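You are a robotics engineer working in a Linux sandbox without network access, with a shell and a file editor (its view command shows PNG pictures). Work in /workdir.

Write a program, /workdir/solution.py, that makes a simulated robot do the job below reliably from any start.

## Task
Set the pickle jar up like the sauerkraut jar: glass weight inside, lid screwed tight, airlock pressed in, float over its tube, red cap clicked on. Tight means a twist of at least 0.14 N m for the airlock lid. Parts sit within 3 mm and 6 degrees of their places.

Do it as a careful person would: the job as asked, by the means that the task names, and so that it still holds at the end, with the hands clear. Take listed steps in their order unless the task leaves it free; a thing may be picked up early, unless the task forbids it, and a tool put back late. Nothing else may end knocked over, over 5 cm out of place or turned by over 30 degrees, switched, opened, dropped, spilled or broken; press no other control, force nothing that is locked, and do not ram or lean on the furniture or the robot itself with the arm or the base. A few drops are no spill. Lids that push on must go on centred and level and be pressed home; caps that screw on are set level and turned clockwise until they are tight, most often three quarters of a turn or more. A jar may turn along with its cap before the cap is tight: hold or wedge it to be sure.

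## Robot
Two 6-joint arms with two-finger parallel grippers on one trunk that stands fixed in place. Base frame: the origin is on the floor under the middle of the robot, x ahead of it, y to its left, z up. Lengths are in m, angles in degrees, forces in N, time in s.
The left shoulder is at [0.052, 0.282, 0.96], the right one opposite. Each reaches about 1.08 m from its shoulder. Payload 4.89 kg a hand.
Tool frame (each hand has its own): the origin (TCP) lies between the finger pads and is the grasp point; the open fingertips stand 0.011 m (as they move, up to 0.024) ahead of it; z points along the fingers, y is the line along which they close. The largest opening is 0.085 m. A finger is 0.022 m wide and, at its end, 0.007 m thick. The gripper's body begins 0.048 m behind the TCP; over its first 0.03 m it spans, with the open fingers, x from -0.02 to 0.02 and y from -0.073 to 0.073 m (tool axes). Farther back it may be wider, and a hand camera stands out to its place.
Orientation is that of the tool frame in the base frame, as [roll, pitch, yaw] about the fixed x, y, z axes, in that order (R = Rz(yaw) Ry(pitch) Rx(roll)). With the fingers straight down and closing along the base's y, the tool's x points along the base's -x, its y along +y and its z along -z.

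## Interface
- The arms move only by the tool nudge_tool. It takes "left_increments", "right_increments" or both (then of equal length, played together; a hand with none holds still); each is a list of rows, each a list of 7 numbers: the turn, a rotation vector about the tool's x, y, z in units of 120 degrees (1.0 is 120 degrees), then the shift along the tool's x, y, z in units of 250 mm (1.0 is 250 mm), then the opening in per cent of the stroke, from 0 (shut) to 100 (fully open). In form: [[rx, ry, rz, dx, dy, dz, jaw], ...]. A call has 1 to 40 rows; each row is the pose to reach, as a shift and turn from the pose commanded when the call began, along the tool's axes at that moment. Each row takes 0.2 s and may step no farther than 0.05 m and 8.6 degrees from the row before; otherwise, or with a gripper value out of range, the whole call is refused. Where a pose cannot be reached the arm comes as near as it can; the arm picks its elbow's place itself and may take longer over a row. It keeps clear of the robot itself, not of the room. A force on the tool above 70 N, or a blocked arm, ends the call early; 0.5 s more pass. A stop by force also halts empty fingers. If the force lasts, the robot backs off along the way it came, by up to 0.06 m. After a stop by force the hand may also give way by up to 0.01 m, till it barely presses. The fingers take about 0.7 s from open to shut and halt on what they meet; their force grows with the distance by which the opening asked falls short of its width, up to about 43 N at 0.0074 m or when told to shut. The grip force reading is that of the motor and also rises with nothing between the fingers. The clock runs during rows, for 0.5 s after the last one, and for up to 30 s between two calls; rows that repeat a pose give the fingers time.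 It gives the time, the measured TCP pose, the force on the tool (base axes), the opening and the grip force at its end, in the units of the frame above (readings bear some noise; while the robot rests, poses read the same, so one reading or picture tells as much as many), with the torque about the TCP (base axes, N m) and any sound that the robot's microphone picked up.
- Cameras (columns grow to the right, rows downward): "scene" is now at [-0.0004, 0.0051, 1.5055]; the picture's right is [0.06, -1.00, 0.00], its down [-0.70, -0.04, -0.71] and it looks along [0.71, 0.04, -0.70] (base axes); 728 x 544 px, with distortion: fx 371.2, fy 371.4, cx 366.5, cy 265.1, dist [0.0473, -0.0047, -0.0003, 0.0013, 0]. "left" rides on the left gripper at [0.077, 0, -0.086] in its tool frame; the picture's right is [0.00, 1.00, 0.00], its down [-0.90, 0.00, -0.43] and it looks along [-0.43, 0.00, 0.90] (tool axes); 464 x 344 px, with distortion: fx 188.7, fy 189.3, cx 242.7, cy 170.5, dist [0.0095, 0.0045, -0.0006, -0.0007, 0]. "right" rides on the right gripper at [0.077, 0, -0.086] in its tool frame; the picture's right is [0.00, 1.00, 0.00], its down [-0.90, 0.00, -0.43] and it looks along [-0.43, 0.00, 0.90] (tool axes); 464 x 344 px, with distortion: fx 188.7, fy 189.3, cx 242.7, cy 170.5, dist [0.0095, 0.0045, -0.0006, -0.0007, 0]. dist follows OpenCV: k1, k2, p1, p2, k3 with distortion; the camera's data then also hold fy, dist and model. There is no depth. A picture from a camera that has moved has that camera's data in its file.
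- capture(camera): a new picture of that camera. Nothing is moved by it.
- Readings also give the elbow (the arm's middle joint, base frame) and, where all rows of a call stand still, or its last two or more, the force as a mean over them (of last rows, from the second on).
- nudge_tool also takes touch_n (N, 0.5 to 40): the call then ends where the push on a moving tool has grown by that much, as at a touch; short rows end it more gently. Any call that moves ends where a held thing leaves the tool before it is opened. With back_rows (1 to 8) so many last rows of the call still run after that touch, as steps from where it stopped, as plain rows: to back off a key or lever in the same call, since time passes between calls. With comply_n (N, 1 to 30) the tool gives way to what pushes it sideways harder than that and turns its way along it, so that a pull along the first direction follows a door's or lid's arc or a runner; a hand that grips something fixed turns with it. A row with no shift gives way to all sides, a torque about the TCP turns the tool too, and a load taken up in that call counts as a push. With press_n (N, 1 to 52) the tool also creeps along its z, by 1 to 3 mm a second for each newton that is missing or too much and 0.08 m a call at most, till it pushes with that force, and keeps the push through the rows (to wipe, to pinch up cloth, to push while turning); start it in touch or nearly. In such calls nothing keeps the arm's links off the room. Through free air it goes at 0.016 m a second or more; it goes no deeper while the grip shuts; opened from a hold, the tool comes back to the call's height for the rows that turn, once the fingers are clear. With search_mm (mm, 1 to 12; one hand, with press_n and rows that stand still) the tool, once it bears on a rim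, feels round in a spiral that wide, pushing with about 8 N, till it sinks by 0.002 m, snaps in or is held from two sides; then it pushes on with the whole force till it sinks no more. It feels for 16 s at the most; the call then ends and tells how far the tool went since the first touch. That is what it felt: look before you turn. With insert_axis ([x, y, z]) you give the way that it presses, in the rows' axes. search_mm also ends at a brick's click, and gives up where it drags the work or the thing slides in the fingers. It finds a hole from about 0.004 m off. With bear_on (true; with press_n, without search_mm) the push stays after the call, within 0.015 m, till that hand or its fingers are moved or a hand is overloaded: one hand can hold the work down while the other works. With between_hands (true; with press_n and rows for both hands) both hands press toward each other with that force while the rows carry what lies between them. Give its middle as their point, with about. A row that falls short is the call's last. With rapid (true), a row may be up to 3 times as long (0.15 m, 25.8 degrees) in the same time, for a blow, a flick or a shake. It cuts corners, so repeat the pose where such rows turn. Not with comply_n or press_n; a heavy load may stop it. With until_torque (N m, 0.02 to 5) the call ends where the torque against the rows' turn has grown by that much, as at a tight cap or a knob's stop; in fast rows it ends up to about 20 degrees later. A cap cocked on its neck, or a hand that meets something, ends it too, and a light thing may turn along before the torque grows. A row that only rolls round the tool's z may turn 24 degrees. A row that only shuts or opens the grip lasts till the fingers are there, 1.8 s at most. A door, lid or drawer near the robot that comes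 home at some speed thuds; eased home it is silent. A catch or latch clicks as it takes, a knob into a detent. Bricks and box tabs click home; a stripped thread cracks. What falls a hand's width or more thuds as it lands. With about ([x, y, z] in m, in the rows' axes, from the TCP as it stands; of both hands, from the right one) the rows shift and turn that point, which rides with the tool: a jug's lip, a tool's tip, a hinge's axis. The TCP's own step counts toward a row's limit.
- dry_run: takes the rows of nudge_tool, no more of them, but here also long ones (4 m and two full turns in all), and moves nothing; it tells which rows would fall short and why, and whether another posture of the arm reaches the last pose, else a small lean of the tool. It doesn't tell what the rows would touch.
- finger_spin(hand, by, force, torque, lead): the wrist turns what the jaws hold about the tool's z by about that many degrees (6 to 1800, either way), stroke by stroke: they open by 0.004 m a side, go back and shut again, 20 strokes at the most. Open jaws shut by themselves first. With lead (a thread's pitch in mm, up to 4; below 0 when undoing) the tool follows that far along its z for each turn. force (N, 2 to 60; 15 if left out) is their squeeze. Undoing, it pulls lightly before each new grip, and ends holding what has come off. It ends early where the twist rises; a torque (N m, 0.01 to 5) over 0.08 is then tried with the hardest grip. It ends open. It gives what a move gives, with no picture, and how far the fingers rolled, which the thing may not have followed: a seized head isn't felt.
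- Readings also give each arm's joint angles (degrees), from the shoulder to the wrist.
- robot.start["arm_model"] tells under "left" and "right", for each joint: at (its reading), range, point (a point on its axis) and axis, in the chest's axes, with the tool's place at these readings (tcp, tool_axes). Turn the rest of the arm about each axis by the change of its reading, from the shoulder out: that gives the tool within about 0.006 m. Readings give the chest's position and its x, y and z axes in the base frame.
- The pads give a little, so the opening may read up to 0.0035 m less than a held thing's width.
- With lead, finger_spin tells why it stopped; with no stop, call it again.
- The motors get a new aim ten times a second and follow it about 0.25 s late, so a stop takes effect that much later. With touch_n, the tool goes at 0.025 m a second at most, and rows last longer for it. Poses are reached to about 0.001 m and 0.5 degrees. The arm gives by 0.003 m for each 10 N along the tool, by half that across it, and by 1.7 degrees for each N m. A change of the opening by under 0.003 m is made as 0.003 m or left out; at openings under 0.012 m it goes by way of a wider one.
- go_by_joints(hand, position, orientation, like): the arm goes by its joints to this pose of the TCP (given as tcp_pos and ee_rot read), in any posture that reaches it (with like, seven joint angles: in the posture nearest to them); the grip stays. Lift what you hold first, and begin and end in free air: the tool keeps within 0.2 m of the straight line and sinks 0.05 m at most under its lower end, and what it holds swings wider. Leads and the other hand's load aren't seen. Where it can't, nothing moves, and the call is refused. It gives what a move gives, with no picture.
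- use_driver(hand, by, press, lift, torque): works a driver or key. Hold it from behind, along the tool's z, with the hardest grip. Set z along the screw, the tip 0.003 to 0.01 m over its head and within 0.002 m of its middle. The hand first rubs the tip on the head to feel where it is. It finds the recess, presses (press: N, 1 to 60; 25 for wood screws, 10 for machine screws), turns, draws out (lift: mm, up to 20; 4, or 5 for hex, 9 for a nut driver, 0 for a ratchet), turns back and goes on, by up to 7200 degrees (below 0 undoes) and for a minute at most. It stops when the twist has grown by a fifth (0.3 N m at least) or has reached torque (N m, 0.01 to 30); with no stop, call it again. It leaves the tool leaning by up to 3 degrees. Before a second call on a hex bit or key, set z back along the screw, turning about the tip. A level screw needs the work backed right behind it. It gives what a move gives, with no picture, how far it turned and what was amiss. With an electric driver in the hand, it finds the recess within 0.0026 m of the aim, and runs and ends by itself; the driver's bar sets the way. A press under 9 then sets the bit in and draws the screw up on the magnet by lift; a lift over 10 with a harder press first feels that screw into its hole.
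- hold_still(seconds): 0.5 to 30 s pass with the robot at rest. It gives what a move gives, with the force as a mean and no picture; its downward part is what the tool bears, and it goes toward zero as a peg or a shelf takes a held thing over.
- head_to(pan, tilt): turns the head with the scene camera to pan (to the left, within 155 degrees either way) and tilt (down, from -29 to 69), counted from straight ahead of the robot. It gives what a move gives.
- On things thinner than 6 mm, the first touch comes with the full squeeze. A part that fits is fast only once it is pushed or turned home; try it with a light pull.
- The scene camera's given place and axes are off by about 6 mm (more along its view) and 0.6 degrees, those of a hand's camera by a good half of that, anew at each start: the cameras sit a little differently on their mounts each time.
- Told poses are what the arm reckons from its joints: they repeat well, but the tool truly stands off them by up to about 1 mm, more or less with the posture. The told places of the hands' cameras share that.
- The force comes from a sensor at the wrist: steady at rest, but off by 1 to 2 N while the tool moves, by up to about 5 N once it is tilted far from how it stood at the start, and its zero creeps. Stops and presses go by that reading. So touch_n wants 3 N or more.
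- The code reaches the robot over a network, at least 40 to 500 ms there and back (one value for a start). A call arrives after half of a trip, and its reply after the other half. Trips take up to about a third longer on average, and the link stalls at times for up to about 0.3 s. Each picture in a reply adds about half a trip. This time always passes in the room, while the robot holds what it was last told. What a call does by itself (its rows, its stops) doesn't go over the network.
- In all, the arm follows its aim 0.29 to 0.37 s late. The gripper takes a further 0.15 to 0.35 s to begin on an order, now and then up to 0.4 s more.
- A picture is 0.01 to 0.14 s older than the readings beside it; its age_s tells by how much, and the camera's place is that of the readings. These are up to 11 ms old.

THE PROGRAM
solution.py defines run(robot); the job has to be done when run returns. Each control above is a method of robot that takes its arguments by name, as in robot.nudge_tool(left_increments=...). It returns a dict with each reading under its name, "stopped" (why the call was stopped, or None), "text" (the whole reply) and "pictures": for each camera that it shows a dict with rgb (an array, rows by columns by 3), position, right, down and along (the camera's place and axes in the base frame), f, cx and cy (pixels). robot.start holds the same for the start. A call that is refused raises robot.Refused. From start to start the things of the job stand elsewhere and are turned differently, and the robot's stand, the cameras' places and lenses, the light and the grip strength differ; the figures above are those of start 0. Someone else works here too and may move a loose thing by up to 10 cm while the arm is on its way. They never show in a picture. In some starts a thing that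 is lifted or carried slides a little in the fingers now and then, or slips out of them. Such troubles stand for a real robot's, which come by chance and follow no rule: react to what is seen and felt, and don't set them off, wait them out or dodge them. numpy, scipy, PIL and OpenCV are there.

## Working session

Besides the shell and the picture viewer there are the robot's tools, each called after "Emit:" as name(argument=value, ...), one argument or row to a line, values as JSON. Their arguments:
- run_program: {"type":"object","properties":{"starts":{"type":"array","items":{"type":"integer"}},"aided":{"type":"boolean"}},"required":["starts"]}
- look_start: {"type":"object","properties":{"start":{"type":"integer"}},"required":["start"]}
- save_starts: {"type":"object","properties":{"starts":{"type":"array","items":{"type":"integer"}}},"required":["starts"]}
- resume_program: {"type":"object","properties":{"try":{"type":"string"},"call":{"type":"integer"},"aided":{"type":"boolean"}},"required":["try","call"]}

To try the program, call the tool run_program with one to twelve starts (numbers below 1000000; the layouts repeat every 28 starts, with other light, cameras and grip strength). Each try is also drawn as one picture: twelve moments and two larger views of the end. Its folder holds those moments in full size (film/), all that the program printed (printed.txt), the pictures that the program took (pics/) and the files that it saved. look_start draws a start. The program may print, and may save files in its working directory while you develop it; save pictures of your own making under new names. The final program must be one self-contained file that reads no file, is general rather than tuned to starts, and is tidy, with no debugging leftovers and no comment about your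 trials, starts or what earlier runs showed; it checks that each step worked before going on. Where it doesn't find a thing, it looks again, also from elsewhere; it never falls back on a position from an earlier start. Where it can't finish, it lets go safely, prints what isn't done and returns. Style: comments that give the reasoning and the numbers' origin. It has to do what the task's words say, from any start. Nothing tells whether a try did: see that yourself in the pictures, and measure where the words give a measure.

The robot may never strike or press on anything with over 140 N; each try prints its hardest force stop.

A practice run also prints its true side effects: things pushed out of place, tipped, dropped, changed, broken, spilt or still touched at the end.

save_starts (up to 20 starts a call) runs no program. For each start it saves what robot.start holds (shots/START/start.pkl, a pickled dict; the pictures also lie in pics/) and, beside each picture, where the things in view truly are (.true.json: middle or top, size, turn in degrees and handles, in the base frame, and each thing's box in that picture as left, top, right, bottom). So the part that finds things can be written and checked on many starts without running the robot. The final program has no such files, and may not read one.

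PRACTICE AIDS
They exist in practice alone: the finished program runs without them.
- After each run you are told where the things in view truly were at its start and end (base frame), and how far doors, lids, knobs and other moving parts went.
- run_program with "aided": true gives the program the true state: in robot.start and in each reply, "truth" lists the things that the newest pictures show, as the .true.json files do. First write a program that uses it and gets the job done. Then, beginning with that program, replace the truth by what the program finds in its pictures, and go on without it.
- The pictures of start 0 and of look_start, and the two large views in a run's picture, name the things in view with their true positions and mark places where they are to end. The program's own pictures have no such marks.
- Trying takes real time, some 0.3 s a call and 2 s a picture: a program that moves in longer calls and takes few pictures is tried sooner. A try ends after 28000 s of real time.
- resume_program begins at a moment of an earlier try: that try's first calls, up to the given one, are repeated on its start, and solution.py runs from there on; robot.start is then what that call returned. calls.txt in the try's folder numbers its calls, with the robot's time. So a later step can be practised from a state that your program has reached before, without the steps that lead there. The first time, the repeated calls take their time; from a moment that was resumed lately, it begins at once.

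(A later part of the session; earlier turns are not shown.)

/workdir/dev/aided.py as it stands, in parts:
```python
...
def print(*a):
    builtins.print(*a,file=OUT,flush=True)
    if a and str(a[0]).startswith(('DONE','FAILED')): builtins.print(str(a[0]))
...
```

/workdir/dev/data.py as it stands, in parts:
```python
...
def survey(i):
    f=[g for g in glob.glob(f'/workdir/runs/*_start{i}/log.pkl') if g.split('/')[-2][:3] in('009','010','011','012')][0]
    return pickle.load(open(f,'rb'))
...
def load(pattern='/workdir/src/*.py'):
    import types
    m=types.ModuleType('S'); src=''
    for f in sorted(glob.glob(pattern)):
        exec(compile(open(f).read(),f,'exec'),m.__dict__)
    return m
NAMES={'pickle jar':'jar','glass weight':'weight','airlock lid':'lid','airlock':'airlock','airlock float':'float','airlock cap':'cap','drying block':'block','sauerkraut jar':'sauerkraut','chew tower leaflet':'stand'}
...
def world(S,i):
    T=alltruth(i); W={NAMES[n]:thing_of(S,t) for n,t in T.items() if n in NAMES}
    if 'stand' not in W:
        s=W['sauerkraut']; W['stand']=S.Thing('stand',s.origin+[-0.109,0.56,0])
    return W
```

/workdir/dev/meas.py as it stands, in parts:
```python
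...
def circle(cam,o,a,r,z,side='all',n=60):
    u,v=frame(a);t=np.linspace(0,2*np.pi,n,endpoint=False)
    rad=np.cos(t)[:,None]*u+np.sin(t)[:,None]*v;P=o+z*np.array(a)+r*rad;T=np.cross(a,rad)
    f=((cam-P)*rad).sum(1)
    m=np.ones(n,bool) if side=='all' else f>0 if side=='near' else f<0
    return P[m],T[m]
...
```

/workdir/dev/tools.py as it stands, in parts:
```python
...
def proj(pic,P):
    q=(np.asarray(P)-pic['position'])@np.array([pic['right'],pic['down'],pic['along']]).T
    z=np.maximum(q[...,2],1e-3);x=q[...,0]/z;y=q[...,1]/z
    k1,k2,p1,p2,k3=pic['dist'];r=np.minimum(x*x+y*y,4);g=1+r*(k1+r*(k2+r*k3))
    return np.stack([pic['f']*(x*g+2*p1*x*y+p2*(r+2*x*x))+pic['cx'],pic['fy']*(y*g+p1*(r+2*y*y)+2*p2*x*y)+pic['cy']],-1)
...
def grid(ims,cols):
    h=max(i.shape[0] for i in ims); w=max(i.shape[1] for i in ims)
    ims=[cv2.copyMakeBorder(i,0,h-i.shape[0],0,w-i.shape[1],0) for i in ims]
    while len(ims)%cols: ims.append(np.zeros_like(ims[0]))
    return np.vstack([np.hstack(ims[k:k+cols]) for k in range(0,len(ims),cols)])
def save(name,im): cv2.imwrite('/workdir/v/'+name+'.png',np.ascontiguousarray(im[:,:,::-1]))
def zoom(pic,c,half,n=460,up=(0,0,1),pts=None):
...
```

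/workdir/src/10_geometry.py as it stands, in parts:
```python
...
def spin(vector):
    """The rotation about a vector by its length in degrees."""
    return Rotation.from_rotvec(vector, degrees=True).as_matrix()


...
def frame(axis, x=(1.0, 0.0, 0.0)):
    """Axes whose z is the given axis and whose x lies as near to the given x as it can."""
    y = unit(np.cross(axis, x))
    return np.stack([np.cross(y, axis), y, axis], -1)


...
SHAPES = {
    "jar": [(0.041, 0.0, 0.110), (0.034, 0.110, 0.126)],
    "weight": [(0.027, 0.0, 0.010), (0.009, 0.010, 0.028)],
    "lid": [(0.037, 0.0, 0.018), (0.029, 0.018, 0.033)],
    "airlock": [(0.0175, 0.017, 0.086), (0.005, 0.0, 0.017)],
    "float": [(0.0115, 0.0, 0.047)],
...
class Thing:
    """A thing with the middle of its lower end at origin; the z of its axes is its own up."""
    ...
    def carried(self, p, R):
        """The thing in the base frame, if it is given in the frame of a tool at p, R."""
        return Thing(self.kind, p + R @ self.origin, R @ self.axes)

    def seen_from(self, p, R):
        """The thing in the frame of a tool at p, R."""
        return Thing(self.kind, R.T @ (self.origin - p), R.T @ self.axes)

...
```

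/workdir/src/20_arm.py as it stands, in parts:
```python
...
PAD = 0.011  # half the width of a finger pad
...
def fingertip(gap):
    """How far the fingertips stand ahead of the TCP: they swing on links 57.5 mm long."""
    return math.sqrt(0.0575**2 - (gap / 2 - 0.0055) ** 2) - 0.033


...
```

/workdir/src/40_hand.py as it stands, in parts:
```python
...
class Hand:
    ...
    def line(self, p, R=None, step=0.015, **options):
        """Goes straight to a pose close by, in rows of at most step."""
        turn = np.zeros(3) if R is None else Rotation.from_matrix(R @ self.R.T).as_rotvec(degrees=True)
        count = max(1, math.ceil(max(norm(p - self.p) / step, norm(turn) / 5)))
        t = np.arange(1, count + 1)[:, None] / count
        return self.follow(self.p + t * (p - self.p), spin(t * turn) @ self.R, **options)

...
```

View /workdir/v/a.png

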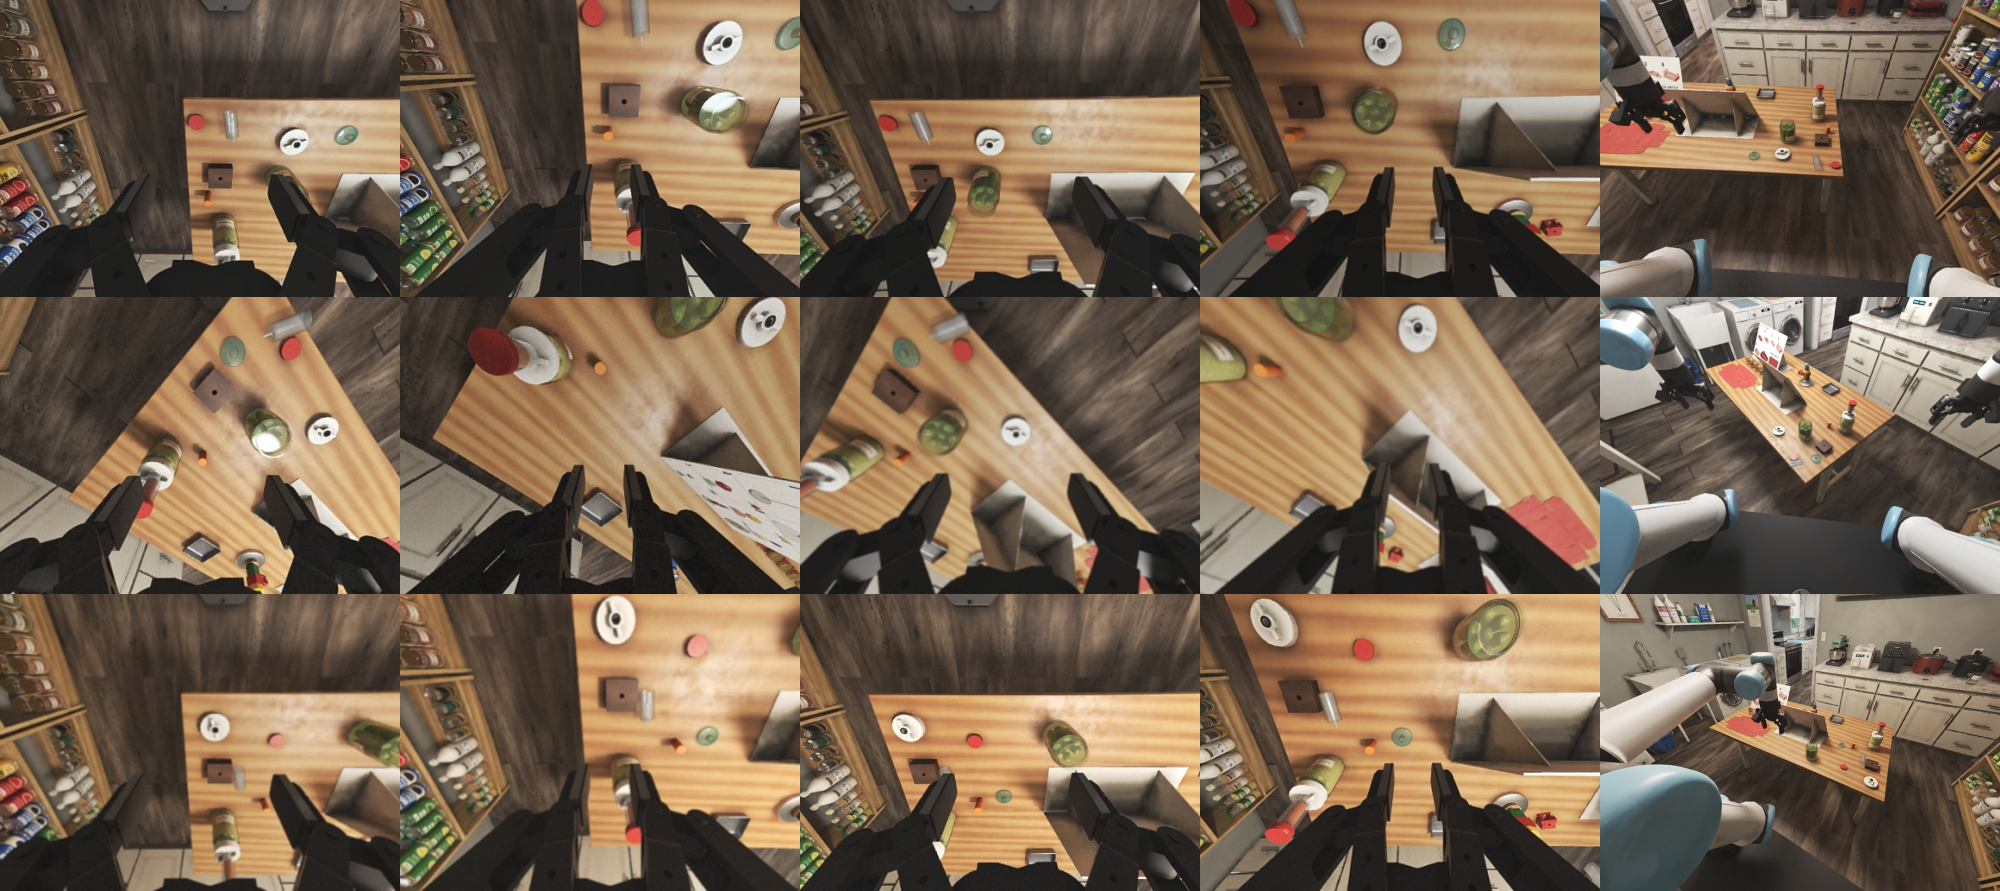

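View /workdir/v/b.png

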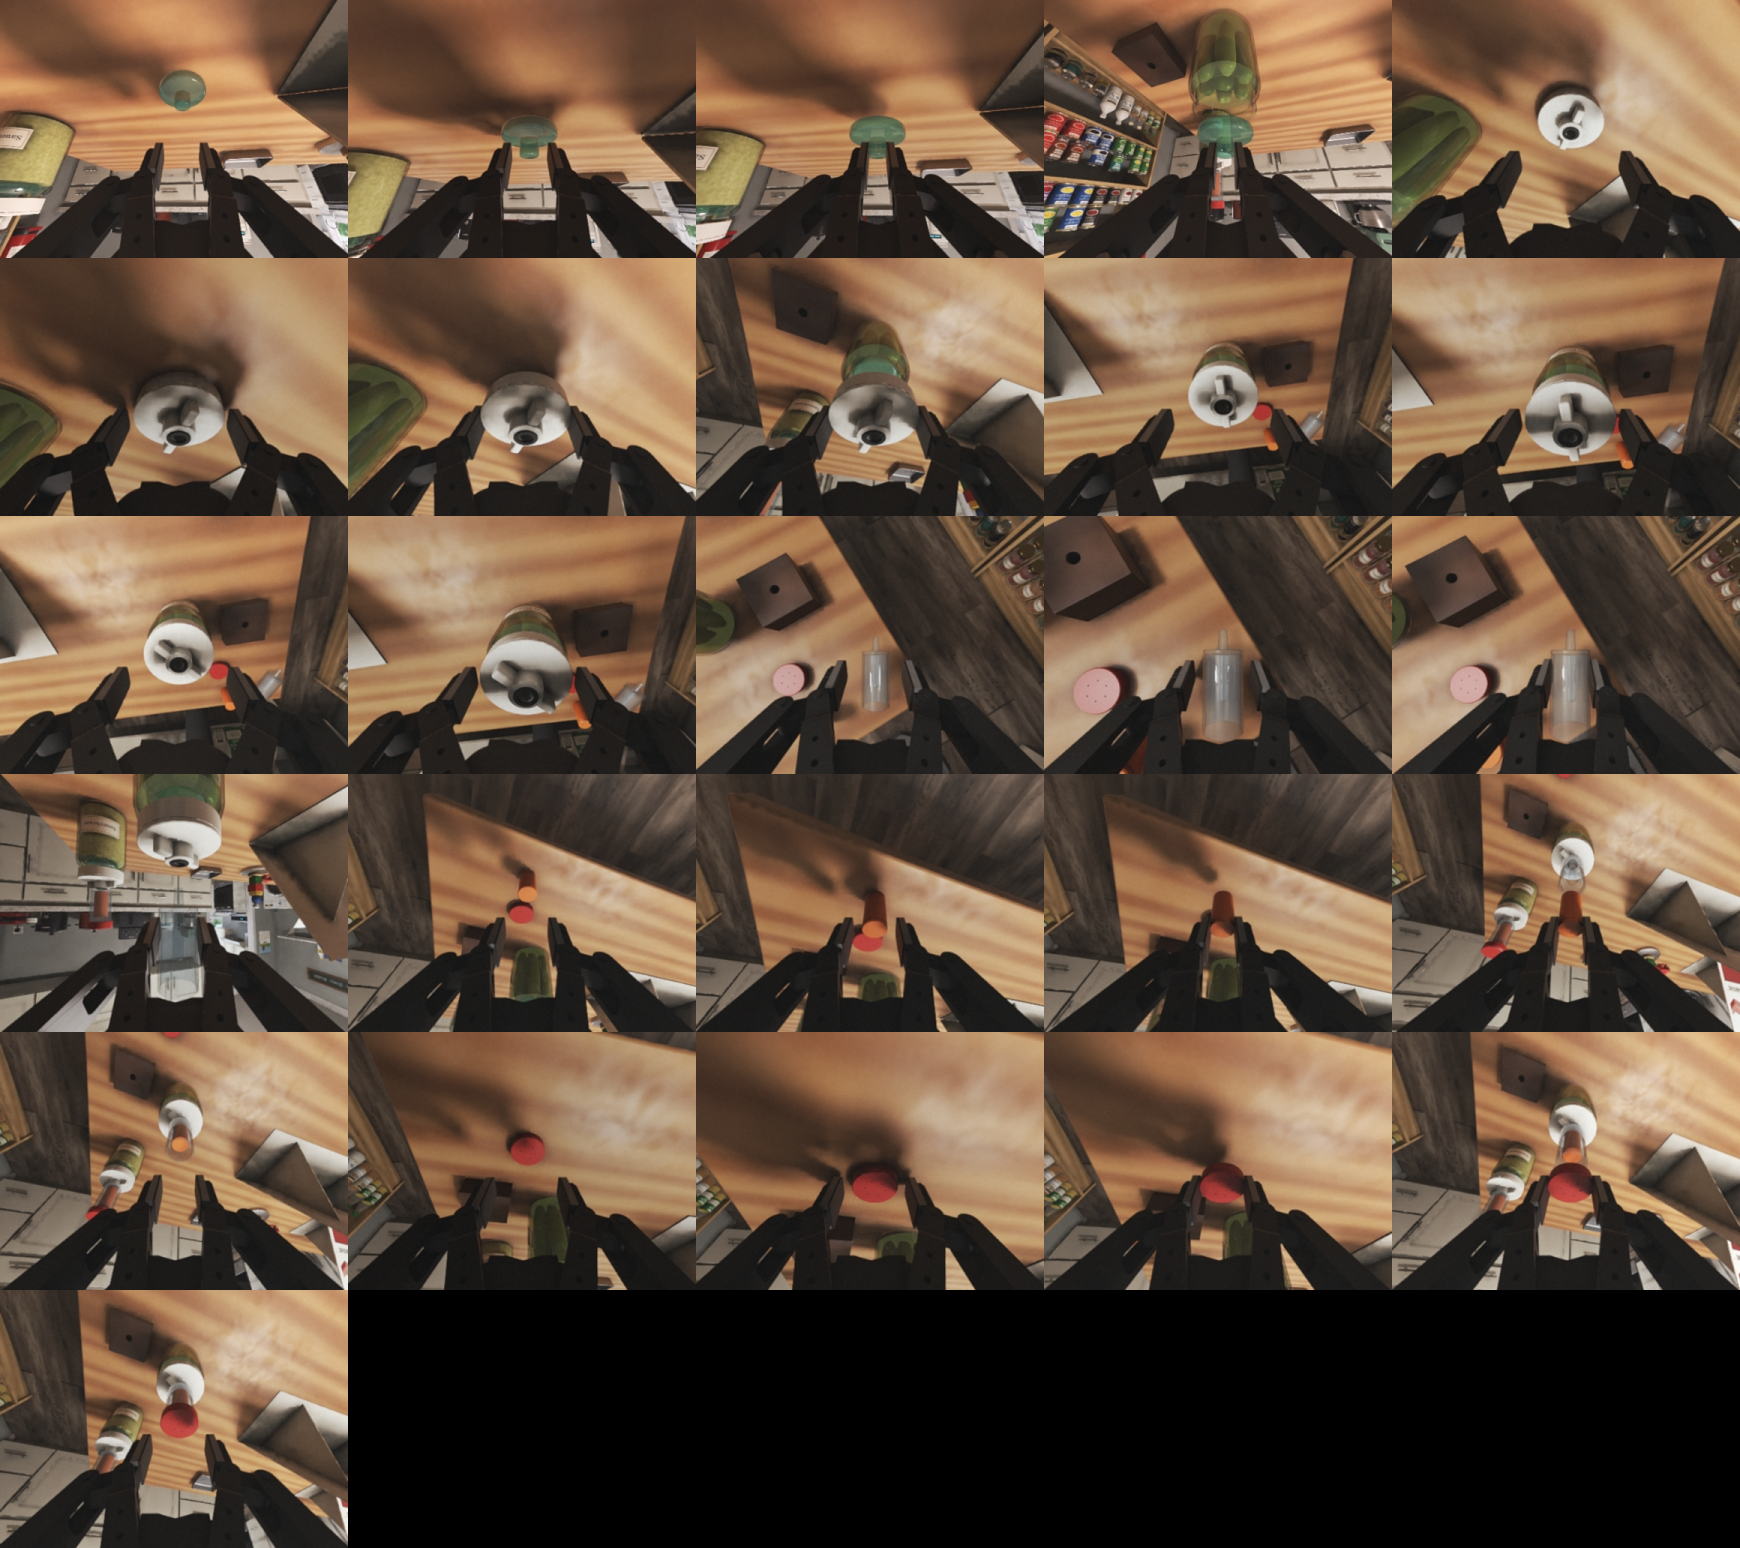

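```bash
cd /workdir && cat > /tmp/a.py <<'E'
import sys; sys.path.insert(0,'dev')
from data import *
S=load()
def mask(pic,th,er=1):
    m=np.zeros(pic['rgb'].shape[:2],np.uint8)
    if th.kind=='block':
        P=th.origin+np.array([[i*.035,j*.035,k*.028] for i in(-1,1) for j in(-1,1) for k in (0,1)])@th.axes.T; parts=[P]
    else:
        t=np.radians(np.arange(0,360,15)); parts=[]
        sh={'lid':[(0.037,0.016,0.018)],'jar':[(0.038,0,0.09)],'weight':[(0.027,0,0.01)],'airlock':[(0.0175,0.017,0.086)],'sauerkraut':[(0.038,0,0.09)]}.get(th.kind) or S.SHAPES[th.kind]
        for r,a,b in sh: parts.append(th.origin+np.concatenate([np.stack([r*np.cos(t),r*np.sin(t),z+0*t],-1) for z in(a,b)])@th.axes.T)
    for P in parts:
        if ((P-pic['position'])@pic['along']).min()<0.03: continue
        cv2.fillConvexPoly(m,cv2.convexHull(proj(pic,P).astype(np.int32)),1)
    return cv2.erode(m,np.ones((2*er+1,2*er+1),np.uint8))>0
cols={'table':(200,160,60),'jar':(90,140,0),'weight':(0,220,200),'lid':(255,255,255),'airlock':(90,120,255),'float':(255,120,0),'cap':(255,0,60),'block':(150,80,150),'sauerkraut':(220,255,0)}
ims=[np.zeros((700,900,3),np.uint8) for _ in range(2)]
rng=np.random.default_rng(0)
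rows=[]
for i in range(28):
    W=world(S,i)
    for e in survey(i)[:4]:
        pic=e['pic']; im=cv2.GaussianBlur(pic['rgb'].astype(np.float32),(0,0),0.8); L=np.log(im+8)
        F=np.stack([L[...,0]-L[...,1],L[...,1]-L[...,2],L.mean(2)],-1)
        tab=(F[...,0]>0.1)&(F[...,1]>0.2)&(im[...,0]>120)
        t0=np.median(F[tab],0); rows.append([i,*t0,*np.median(im[tab],0)])
        for k in cols:
            if k=='table':
                X=W['sauerkraut'].origin+np.stack([rng.uniform(-.38,0.1,300),rng.uniform(-.08,.3,300),np.zeros(300)],-1)@(W['sauerkraut'].axes@S.spin([0,0,90])).T
                uv=proj(pic,X).astype(int); ok=(uv[:,0]>0)&(uv[:,0]<463)&(uv[:,1]>0)&(uv[:,1]<195); uv=uv[ok]
                occ=np.any([cv2.dilate(mask(pic,W[q],0).astype(np.uint8),np.ones((15,15)))>0 for q in cols if q!='table'],0)
                uv=uv[~occ[uv[:,1],uv[:,0]]]; f=F[uv[:,1],uv[:,0]]
            else:
                m=mask(pic,W[k],2 if k!='float' else 2); m[195:]=0; f=F[m]
            if len(f)==0: continue
            f=f[rng.integers(0,len(f),40)]-t0
            for a,b,c in f:
                for im2,(x,y) in zip(ims,((a*500+300,300-b*300),(b*450+500,200-c*250))):
                    cv2.circle(im2,(int(x),int(y)),1,cols[k],-1)
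for im2,(x,y) in zip(ims,((300,300),(500,200))): cv2.line(im2,(x,0),(x,700),(90,90,90)); cv2.line(im2,(0,y),(900,y),(90,90,90))
save('a',np.hstack(ims)); rows=np.array(rows); print(rows[:,1:].mean(0),rows[:,1:].std(0),rows[:,1:].min(0),rows[:,1:].max(0)); print(rows[:12])
ims=[]
for i in (0,5,17):
    for e in survey(i)[:2]:
        g=(e['pic']['rgb'][160:344,60:424]/255.)**0.55*255
        ims.append(cv2.resize(g.astype(np.uint8),None,fx=2.6,fy=2.6,interpolation=cv2.INTER_CUBIC))
save('b',grid(ims,2))
E
python3 /tmp/a.py
```

```text
[  0.2349   0.3371   5.0414 198.6951 153.0287 104.556 ] [ 0.0307  0.0232  0.0713 15.0321 11.6604  9.0272] [  0.1598   0.2746   4.881  169.5502 128.6668  86.9418] [  0.3074   0.3876   5.2207 238.5429 184.6179 131.417 ]
[[  0.       0.2274   0.311    4.9981 186.8737 144.5083 101.431 ]
 [  0.       0.2139   0.3073   5.0372 190.5689 151.0021 108.0092]
 [  0.       0.2415   0.3415   4.9812 185.5569 143.1125  97.7769]
 [  0.       0.2458   0.336    4.903  169.5502 130.9842  90.8216]
 [  1.       0.2169   0.3242   4.9643 178.3671 140.7391  97.9824]
 [  1.       0.2122   0.3128   4.9812 179.0879 143.0512 101.3621]
 [  1.       0.2835   0.3483   5.0581 208.9346 153.3959 103.0301]
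 [  1.       0.2912   0.3486   4.9413 185.2222 135.8085  90.8195]
 [  2.       0.2384   0.3311   4.9646 183.6529 140.0464  96.5684]
 [  2.       0.2287   0.3216   5.1049 207.     162.0672 113.8876]
 [  2.       0.2383   0.3539   5.0076 192.7775 148.4364  98.6869]
 [  2.       0.2427   0.3486   4.9709 185.2189 142.3371  95.482 ]]
```

View /workdir/v/a.png

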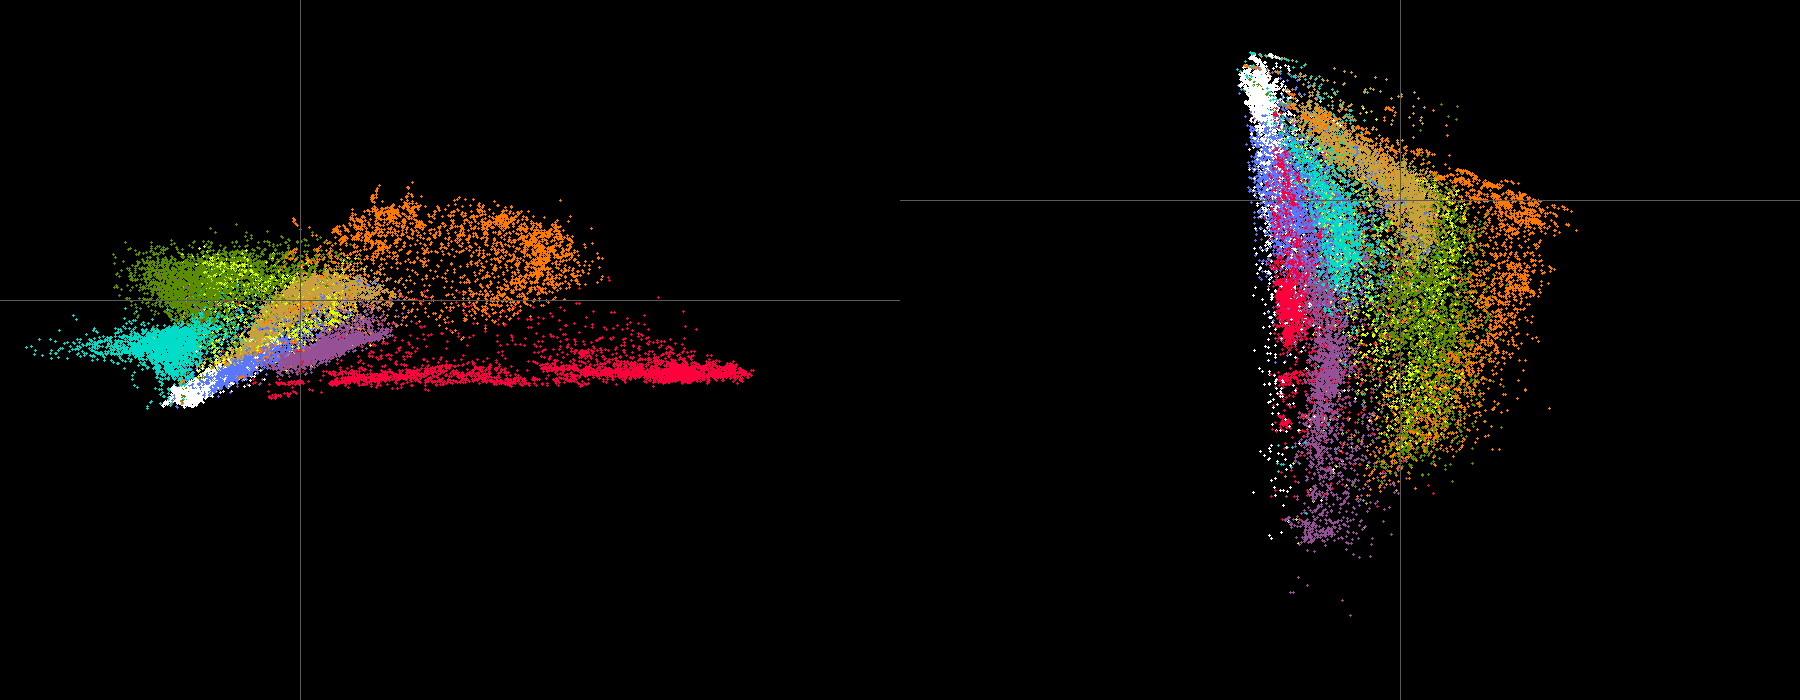

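View /workdir/v/b.png

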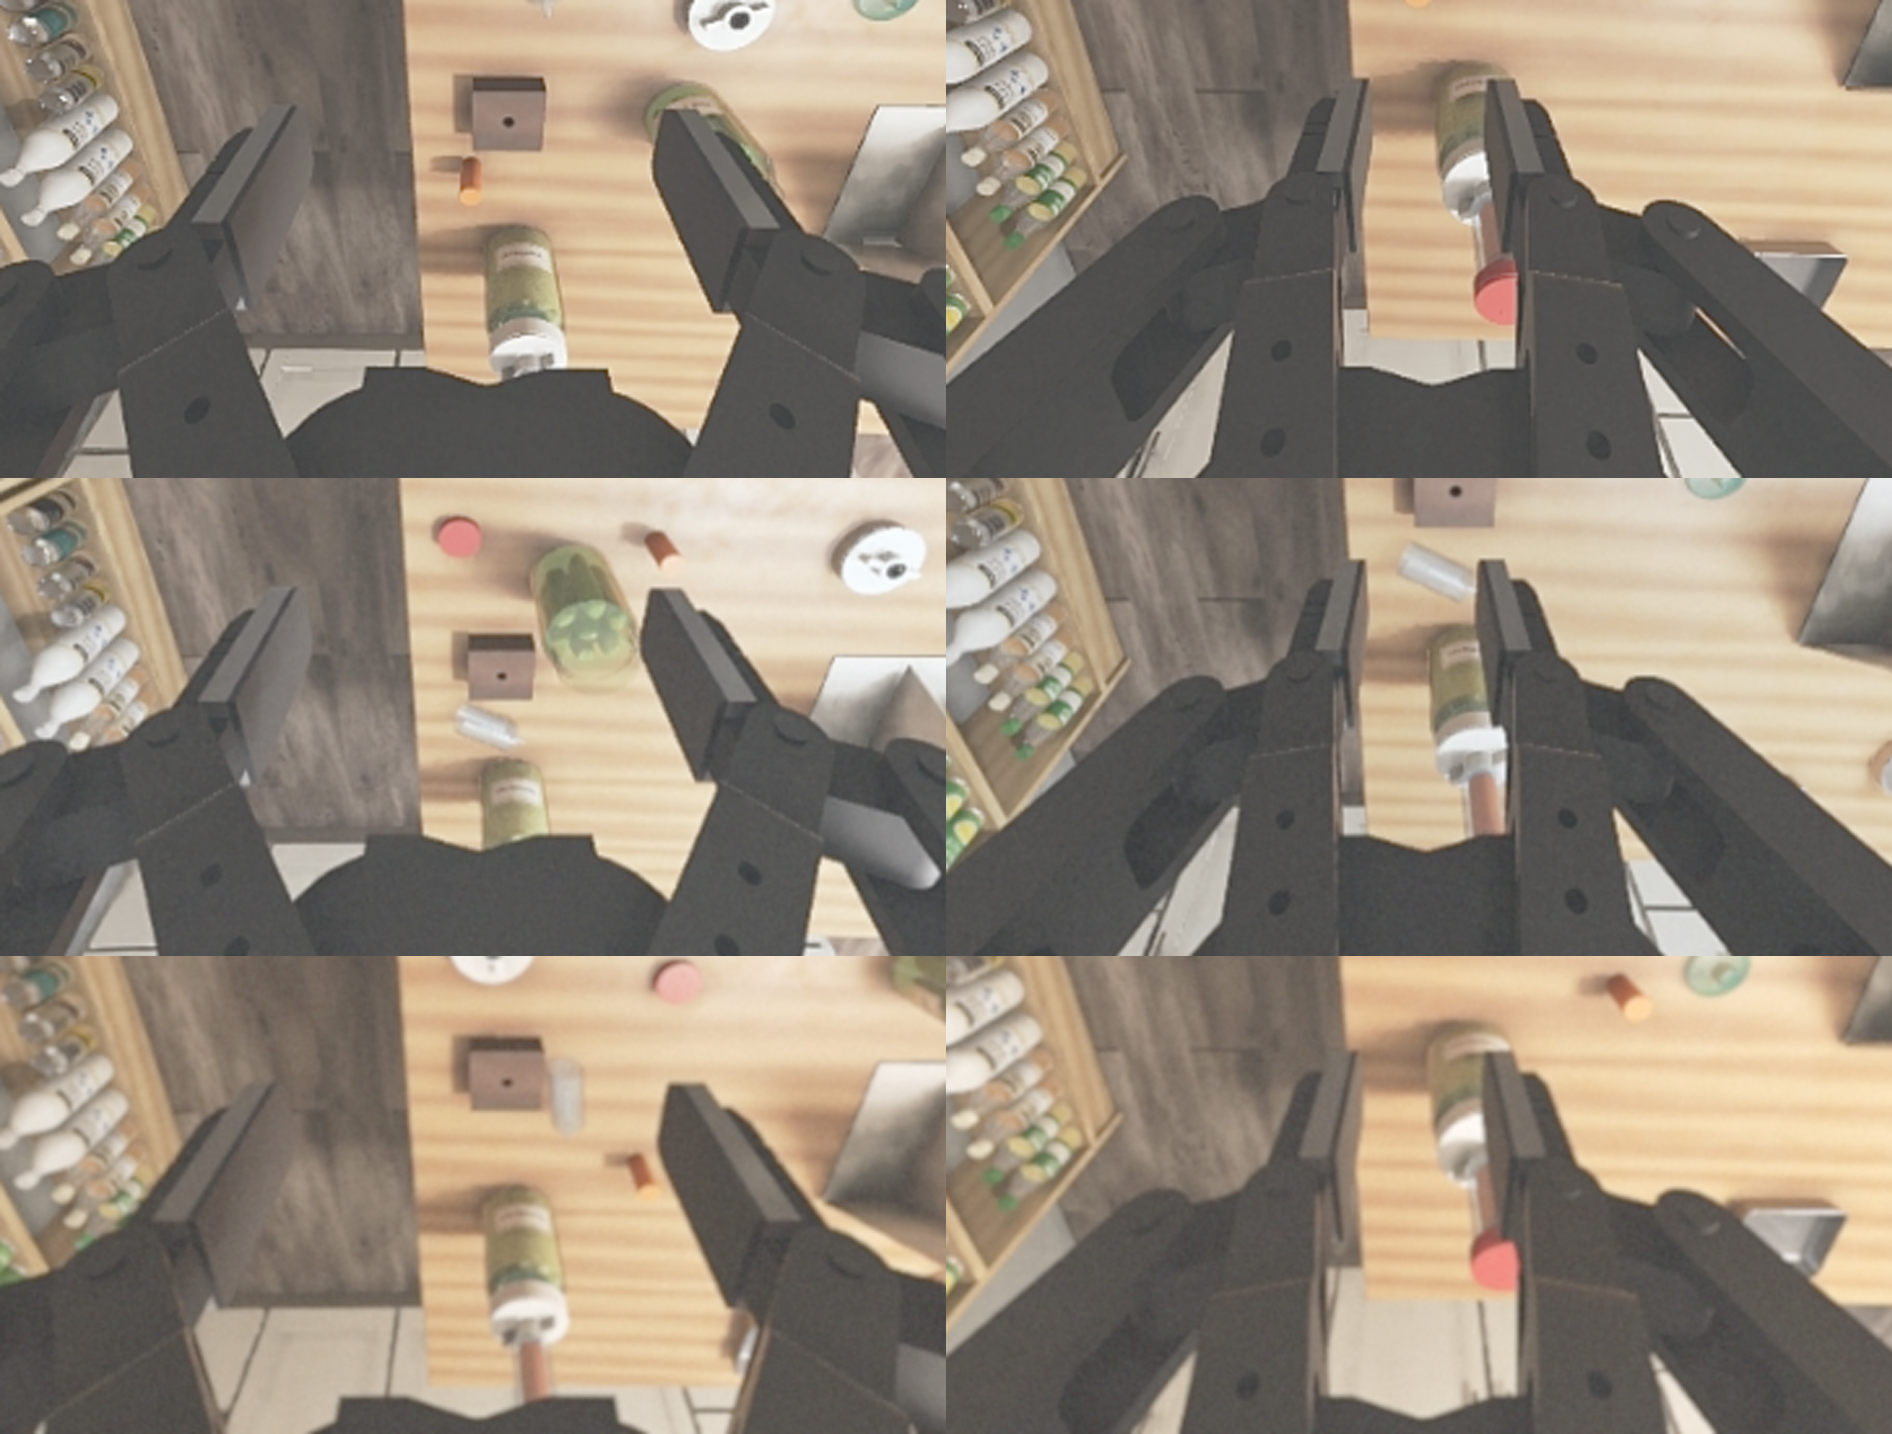

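```bash
cd /workdir && cat >> dev/data.py <<'E'
def logs(pat='02[01]'):
    for f in sorted(glob.glob(f'/workdir/runs/{pat}_start*/log.pkl')):
        yield f.split('/')[-2],pickle.load(open(f,'rb'))
def tr(e): return {NAMES[t['name']]:t for t in e['truth'] or [] if t['name'] in NAMES}
E
cat > /tmp/a.py <<'E'
import sys; sys.path.insert(0,'dev')
from data import *
import scipy.ndimage as nd
R=dict(logs())
def sharp(L,cam):
    return np.mean([np.percentile(abs(cv2.Laplacian(cv2.GaussianBlur(e['pic']['rgb'][...,1].astype(np.float32),(0,0),.7),-1)),99.5) for e in L if e['cam']==cam] or [0])
print({k:(round(sharp(L,'left')),round(sharp(L,'right'))) for k,L in R.items()})
ims=[]
for name in ('021_start4','021_start19','020_start7'):
    L=R[name]
    for tag,k,half,dz in (('held weight','weight',.045,0),('high weight','jar',.09,0.02),('before lid','lid',.05,0),('high airlock','lid',.06,0),('high float','airlock',.06,0),('high cap','airlock',.06,0)):
        e=[e for e in L if e['tag']==tag]
        if not e or k not in tr(e[0]): ims.append(np.zeros((320,320,3),np.uint8)); continue
        e=e[0]; ims.append(zoom(e['pic'],np.array(tr(e)[k]['centre'])+[0,0,dz],half,320))
save('a',grid(ims,6))
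E
python3 /tmp/a.py
```

```text
{'020_start13': (61, 34), '020_start15': (36, 32), '020_start20': (28, 40), '020_start22': (42, 50), '020_start6': (30, 0), '020_start7': (51, 37), '021_start1': (43, 28), '021_start10': (0, 0), '021_start14': (37, 38), '021_start17': (46, 25), '021_start18': (34, 0), '021_start19': (46, 24), '021_start2': (38, 36), '021_start20': (31, 37), '021_start23': (58, 39), '021_start24': (45, 23), '021_start4': (30, 40), '021_start9': (22, 37)}
```

View /workdir/v/a.png

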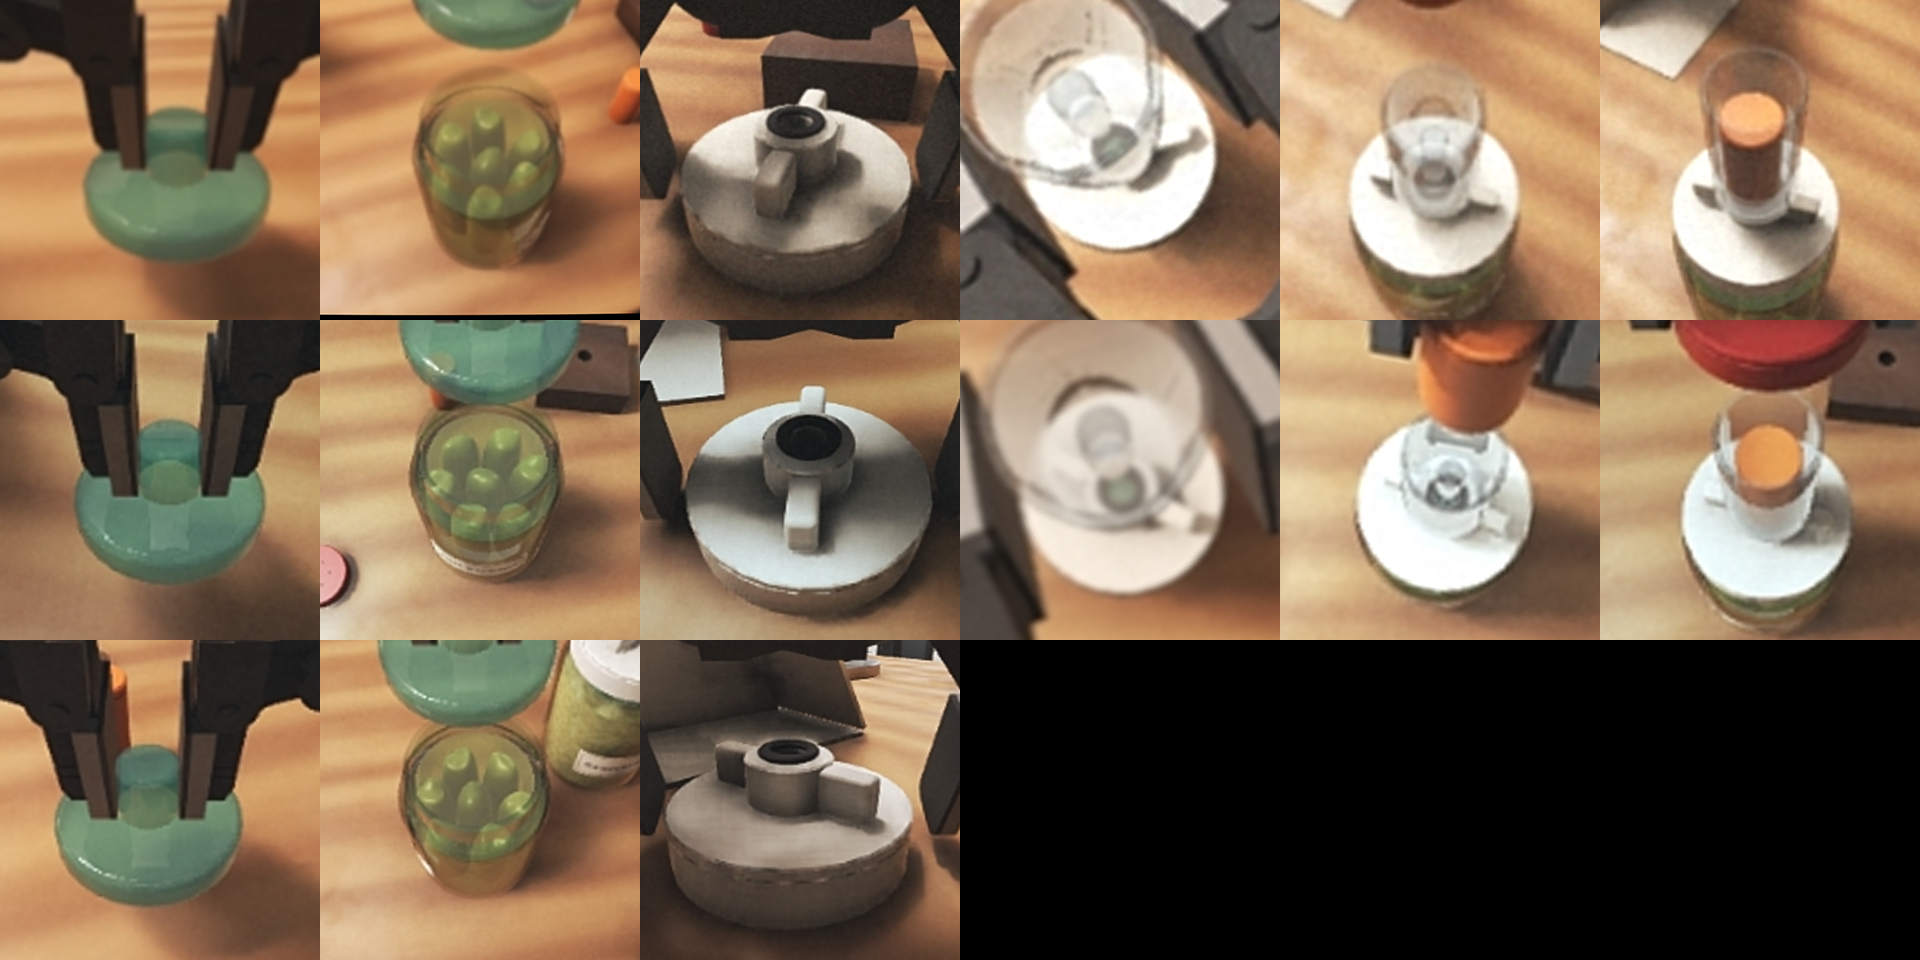

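```bash
cd /workdir && cat > src/50_views.py <<'E'
# ---------------------------------------------------------------- pictures

def camera_of(picture):
    """A picture's camera as it is told; its axes are the picture's right, down and along."""
    return Thing("camera", picture["position"], np.transpose([picture[k] for k in ("right", "down", "along")]))


def finger_hulls(gap):
    """Corners of convex bodies that cover the gripper as its camera sees it, in the tool frame."""
    half, tip = gap / 2, fingertip(gap)
    pad = [(PAD, half, tip), (PAD, half + 0.007, tip), (PAD, half, tip - 0.038), (0.008, half + 0.0135, tip - 0.008),
           (0.008, half + 0.018, tip - 0.038)]
    inner = [(0.014, half, tip - 0.042), (0.014, half + 0.014, tip - 0.034), (0.020, 0.006, -0.075),
             (0.020, 0.045, -0.075)]
    outer = [(0.014, half + 0.008, tip - 0.040), (0.014, half + 0.030, tip - 0.042), (0.014, 0.072, -0.075),
             (0.014, 0.030, -0.075)]
    body = [(0.020, 0.0, -0.048), (0.020, 0.020, -0.048), (0.038, 0.0, -0.075), (0.030, 0.040, -0.075)]
    return [np.array([(i * x, side * y, z) for x, y, z in hull for i in (-1, 1)])
            for hull in (pad, inner, outer, body) for side in (-1, 1)]


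class View:
    """A new picture of a hand's camera, with the tool's pose and opening at that time."""

    def __init__(self, hand, picture):
        self.hand, self.gap, self.lens = hand, hand.gap, picture
        told = camera_of(picture)
        self.R = told.axes @ hand.told_mount.axes.T
        self.p = told.origin - self.R @ hand.told_mount.origin
        self.rgb = picture["rgb"].astype(np.float32)

    @property
    def camera(self):
        return self.hand.mount.carried(self.p, self.R)

    def pixels(self, points):
        """Column and row of points; those behind the camera or far to its side land off the picture."""
        camera, lens = self.camera, self.lens
        x, y, z = np.moveaxis((points - camera.origin) @ camera.axes, -1, 0)
        z = np.maximum(z, np.hypot(x, y) / 3 + 1e-9)
        x, y = x / z, y / z
        k1, k2, p1, p2, k3 = lens["dist"]
        r2 = np.minimum(x * x + y * y, 2.6)  # the picture's corners; the polynomial is no good beyond
        gain = 1 + r2 * (k1 + r2 * (k2 + r2 * k3))
        return np.stack([lens["cx"] + lens["f"] * (x * gain + 2 * p1 * x * y + p2 * (r2 + 2 * x * x)),
                         lens["cy"] + lens["fy"] * (y * gain + 2 * p2 * x * y + p1 * (r2 + 2 * y * y))], -1)

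    def cover(self, hulls, margin):
        """1 for the pixels that are more than margin away from convex bodies and the picture's edge."""
        free = np.zeros(self.rgb.shape[:2], np.uint8)
        free[1:-1, 1:-1] = 1
        for hull in hulls:
            cv2.fillConvexPoly(free, cv2.convexHull(np.round(self.pixels(hull)).astype(np.int32)), 0)
        return (cv2.distanceTransform(free, cv2.DIST_L2, 3) > margin).astype(np.float32)

    def past_fingers(self, margin=2.5):
        return self.cover([self.p + hull @ self.R.T for hull in finger_hulls(self.gap)], margin)


def sample(image, pixels):
    """An image's values at a table of pixel places; 0 off the picture."""
    return cv2.remap(image, pixels.astype(np.float32), None, cv2.INTER_LINEAR)


E
cat >> dev/data.py <<'E'
class FakeHand:
    def __init__(s,S,e):
        p,R,s.gap=e['poses'][e['cam']]; s.side=e['cam']; s.held=None
        s.told_mount=S.camera_of(e['pic']).seen_from(p,R); s.mount=S.Thing('camera',s.told_mount.origin,s.told_mount.axes)
def views(S,L,hands=None):
    hands={} if hands is None else hands; out=[]
    for e in L:
        if e['cam']=='scene': continue
        h=hands.setdefault(e['cam'],None) or FakeHand(S,e); hands[e['cam']]=h
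        h.gap=e['poses'][e['cam']][2]; h.held=S.Thing(*e['held']) if e.get('held') else None
        v=S.View(h,e['pic']); v.e=e; v.tag=e['tag']; out.append(v)
    return out,hands
E
cat > /tmp/a.py <<'E'
import sys; sys.path.insert(0,'dev')
from data import *
S=load()
for i in (0,5,17):
    V,H=views(S,survey(i))
    print(H['left'].told_mount.origin,H['right'].told_mount.origin,H['left'].told_mount.axes[:,2],V[0].lens['f'],V[0].lens['dist'])
print(repr(V[1].lens['position']),[float(x) for x in V[1].lens['right']],V[1].p-V[1].e['poses']['right'][0],V[1].gap)
R=dict(logs('021')); V,H=views(S,R['021_start4'])
ims=[]
for v in [V[k] for k in (0,2,5,7,14,16)]:
    g=cv2.resize(((v.rgb/255.)**0.55*255).astype(np.uint8),None,fx=2,fy=2,interpolation=cv2.INTER_CUBIC)
    m=cv2.resize(v.past_fingers(0.5),None,fx=2,fy=2)>0.5
    g[cv2.morphologyEx(m.astype(np.uint8),cv2.MORPH_GRADIENT,np.ones((2,2)))>0]=(0,255,255)
    ims.append(g[300:])
save('a',grid(ims,2))
E
python3 /tmp/a.py
```

```text
[ 0.0768  0.     -0.0872] [ 0.0761 -0.0007 -0.0856] [-0.4287 -0.0029  0.9034] 188.7 [ 0.0095  0.0045 -0.0006 -0.0007  0.    ]
[ 0.0764  0.0001 -0.0856] [ 0.0778 -0.0005 -0.0856] [-0.4287  0.0001  0.9034] 188.7 [ 0.0095  0.0045 -0.0006 -0.0007  0.    ]
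[ 0.0772  0.0001 -0.0866] [ 0.077  -0.0008 -0.0859] [-0.4302  0.0002  0.9028] 188.7 [ 0.0095  0.0045 -0.0006 -0.0007  0.    ]
array([ 0.7228, -0.0794,  1.1457]) [0.0013, 1.0, 0.0014] [ 0.0001 -0.     -0.0001] 0.0304
```

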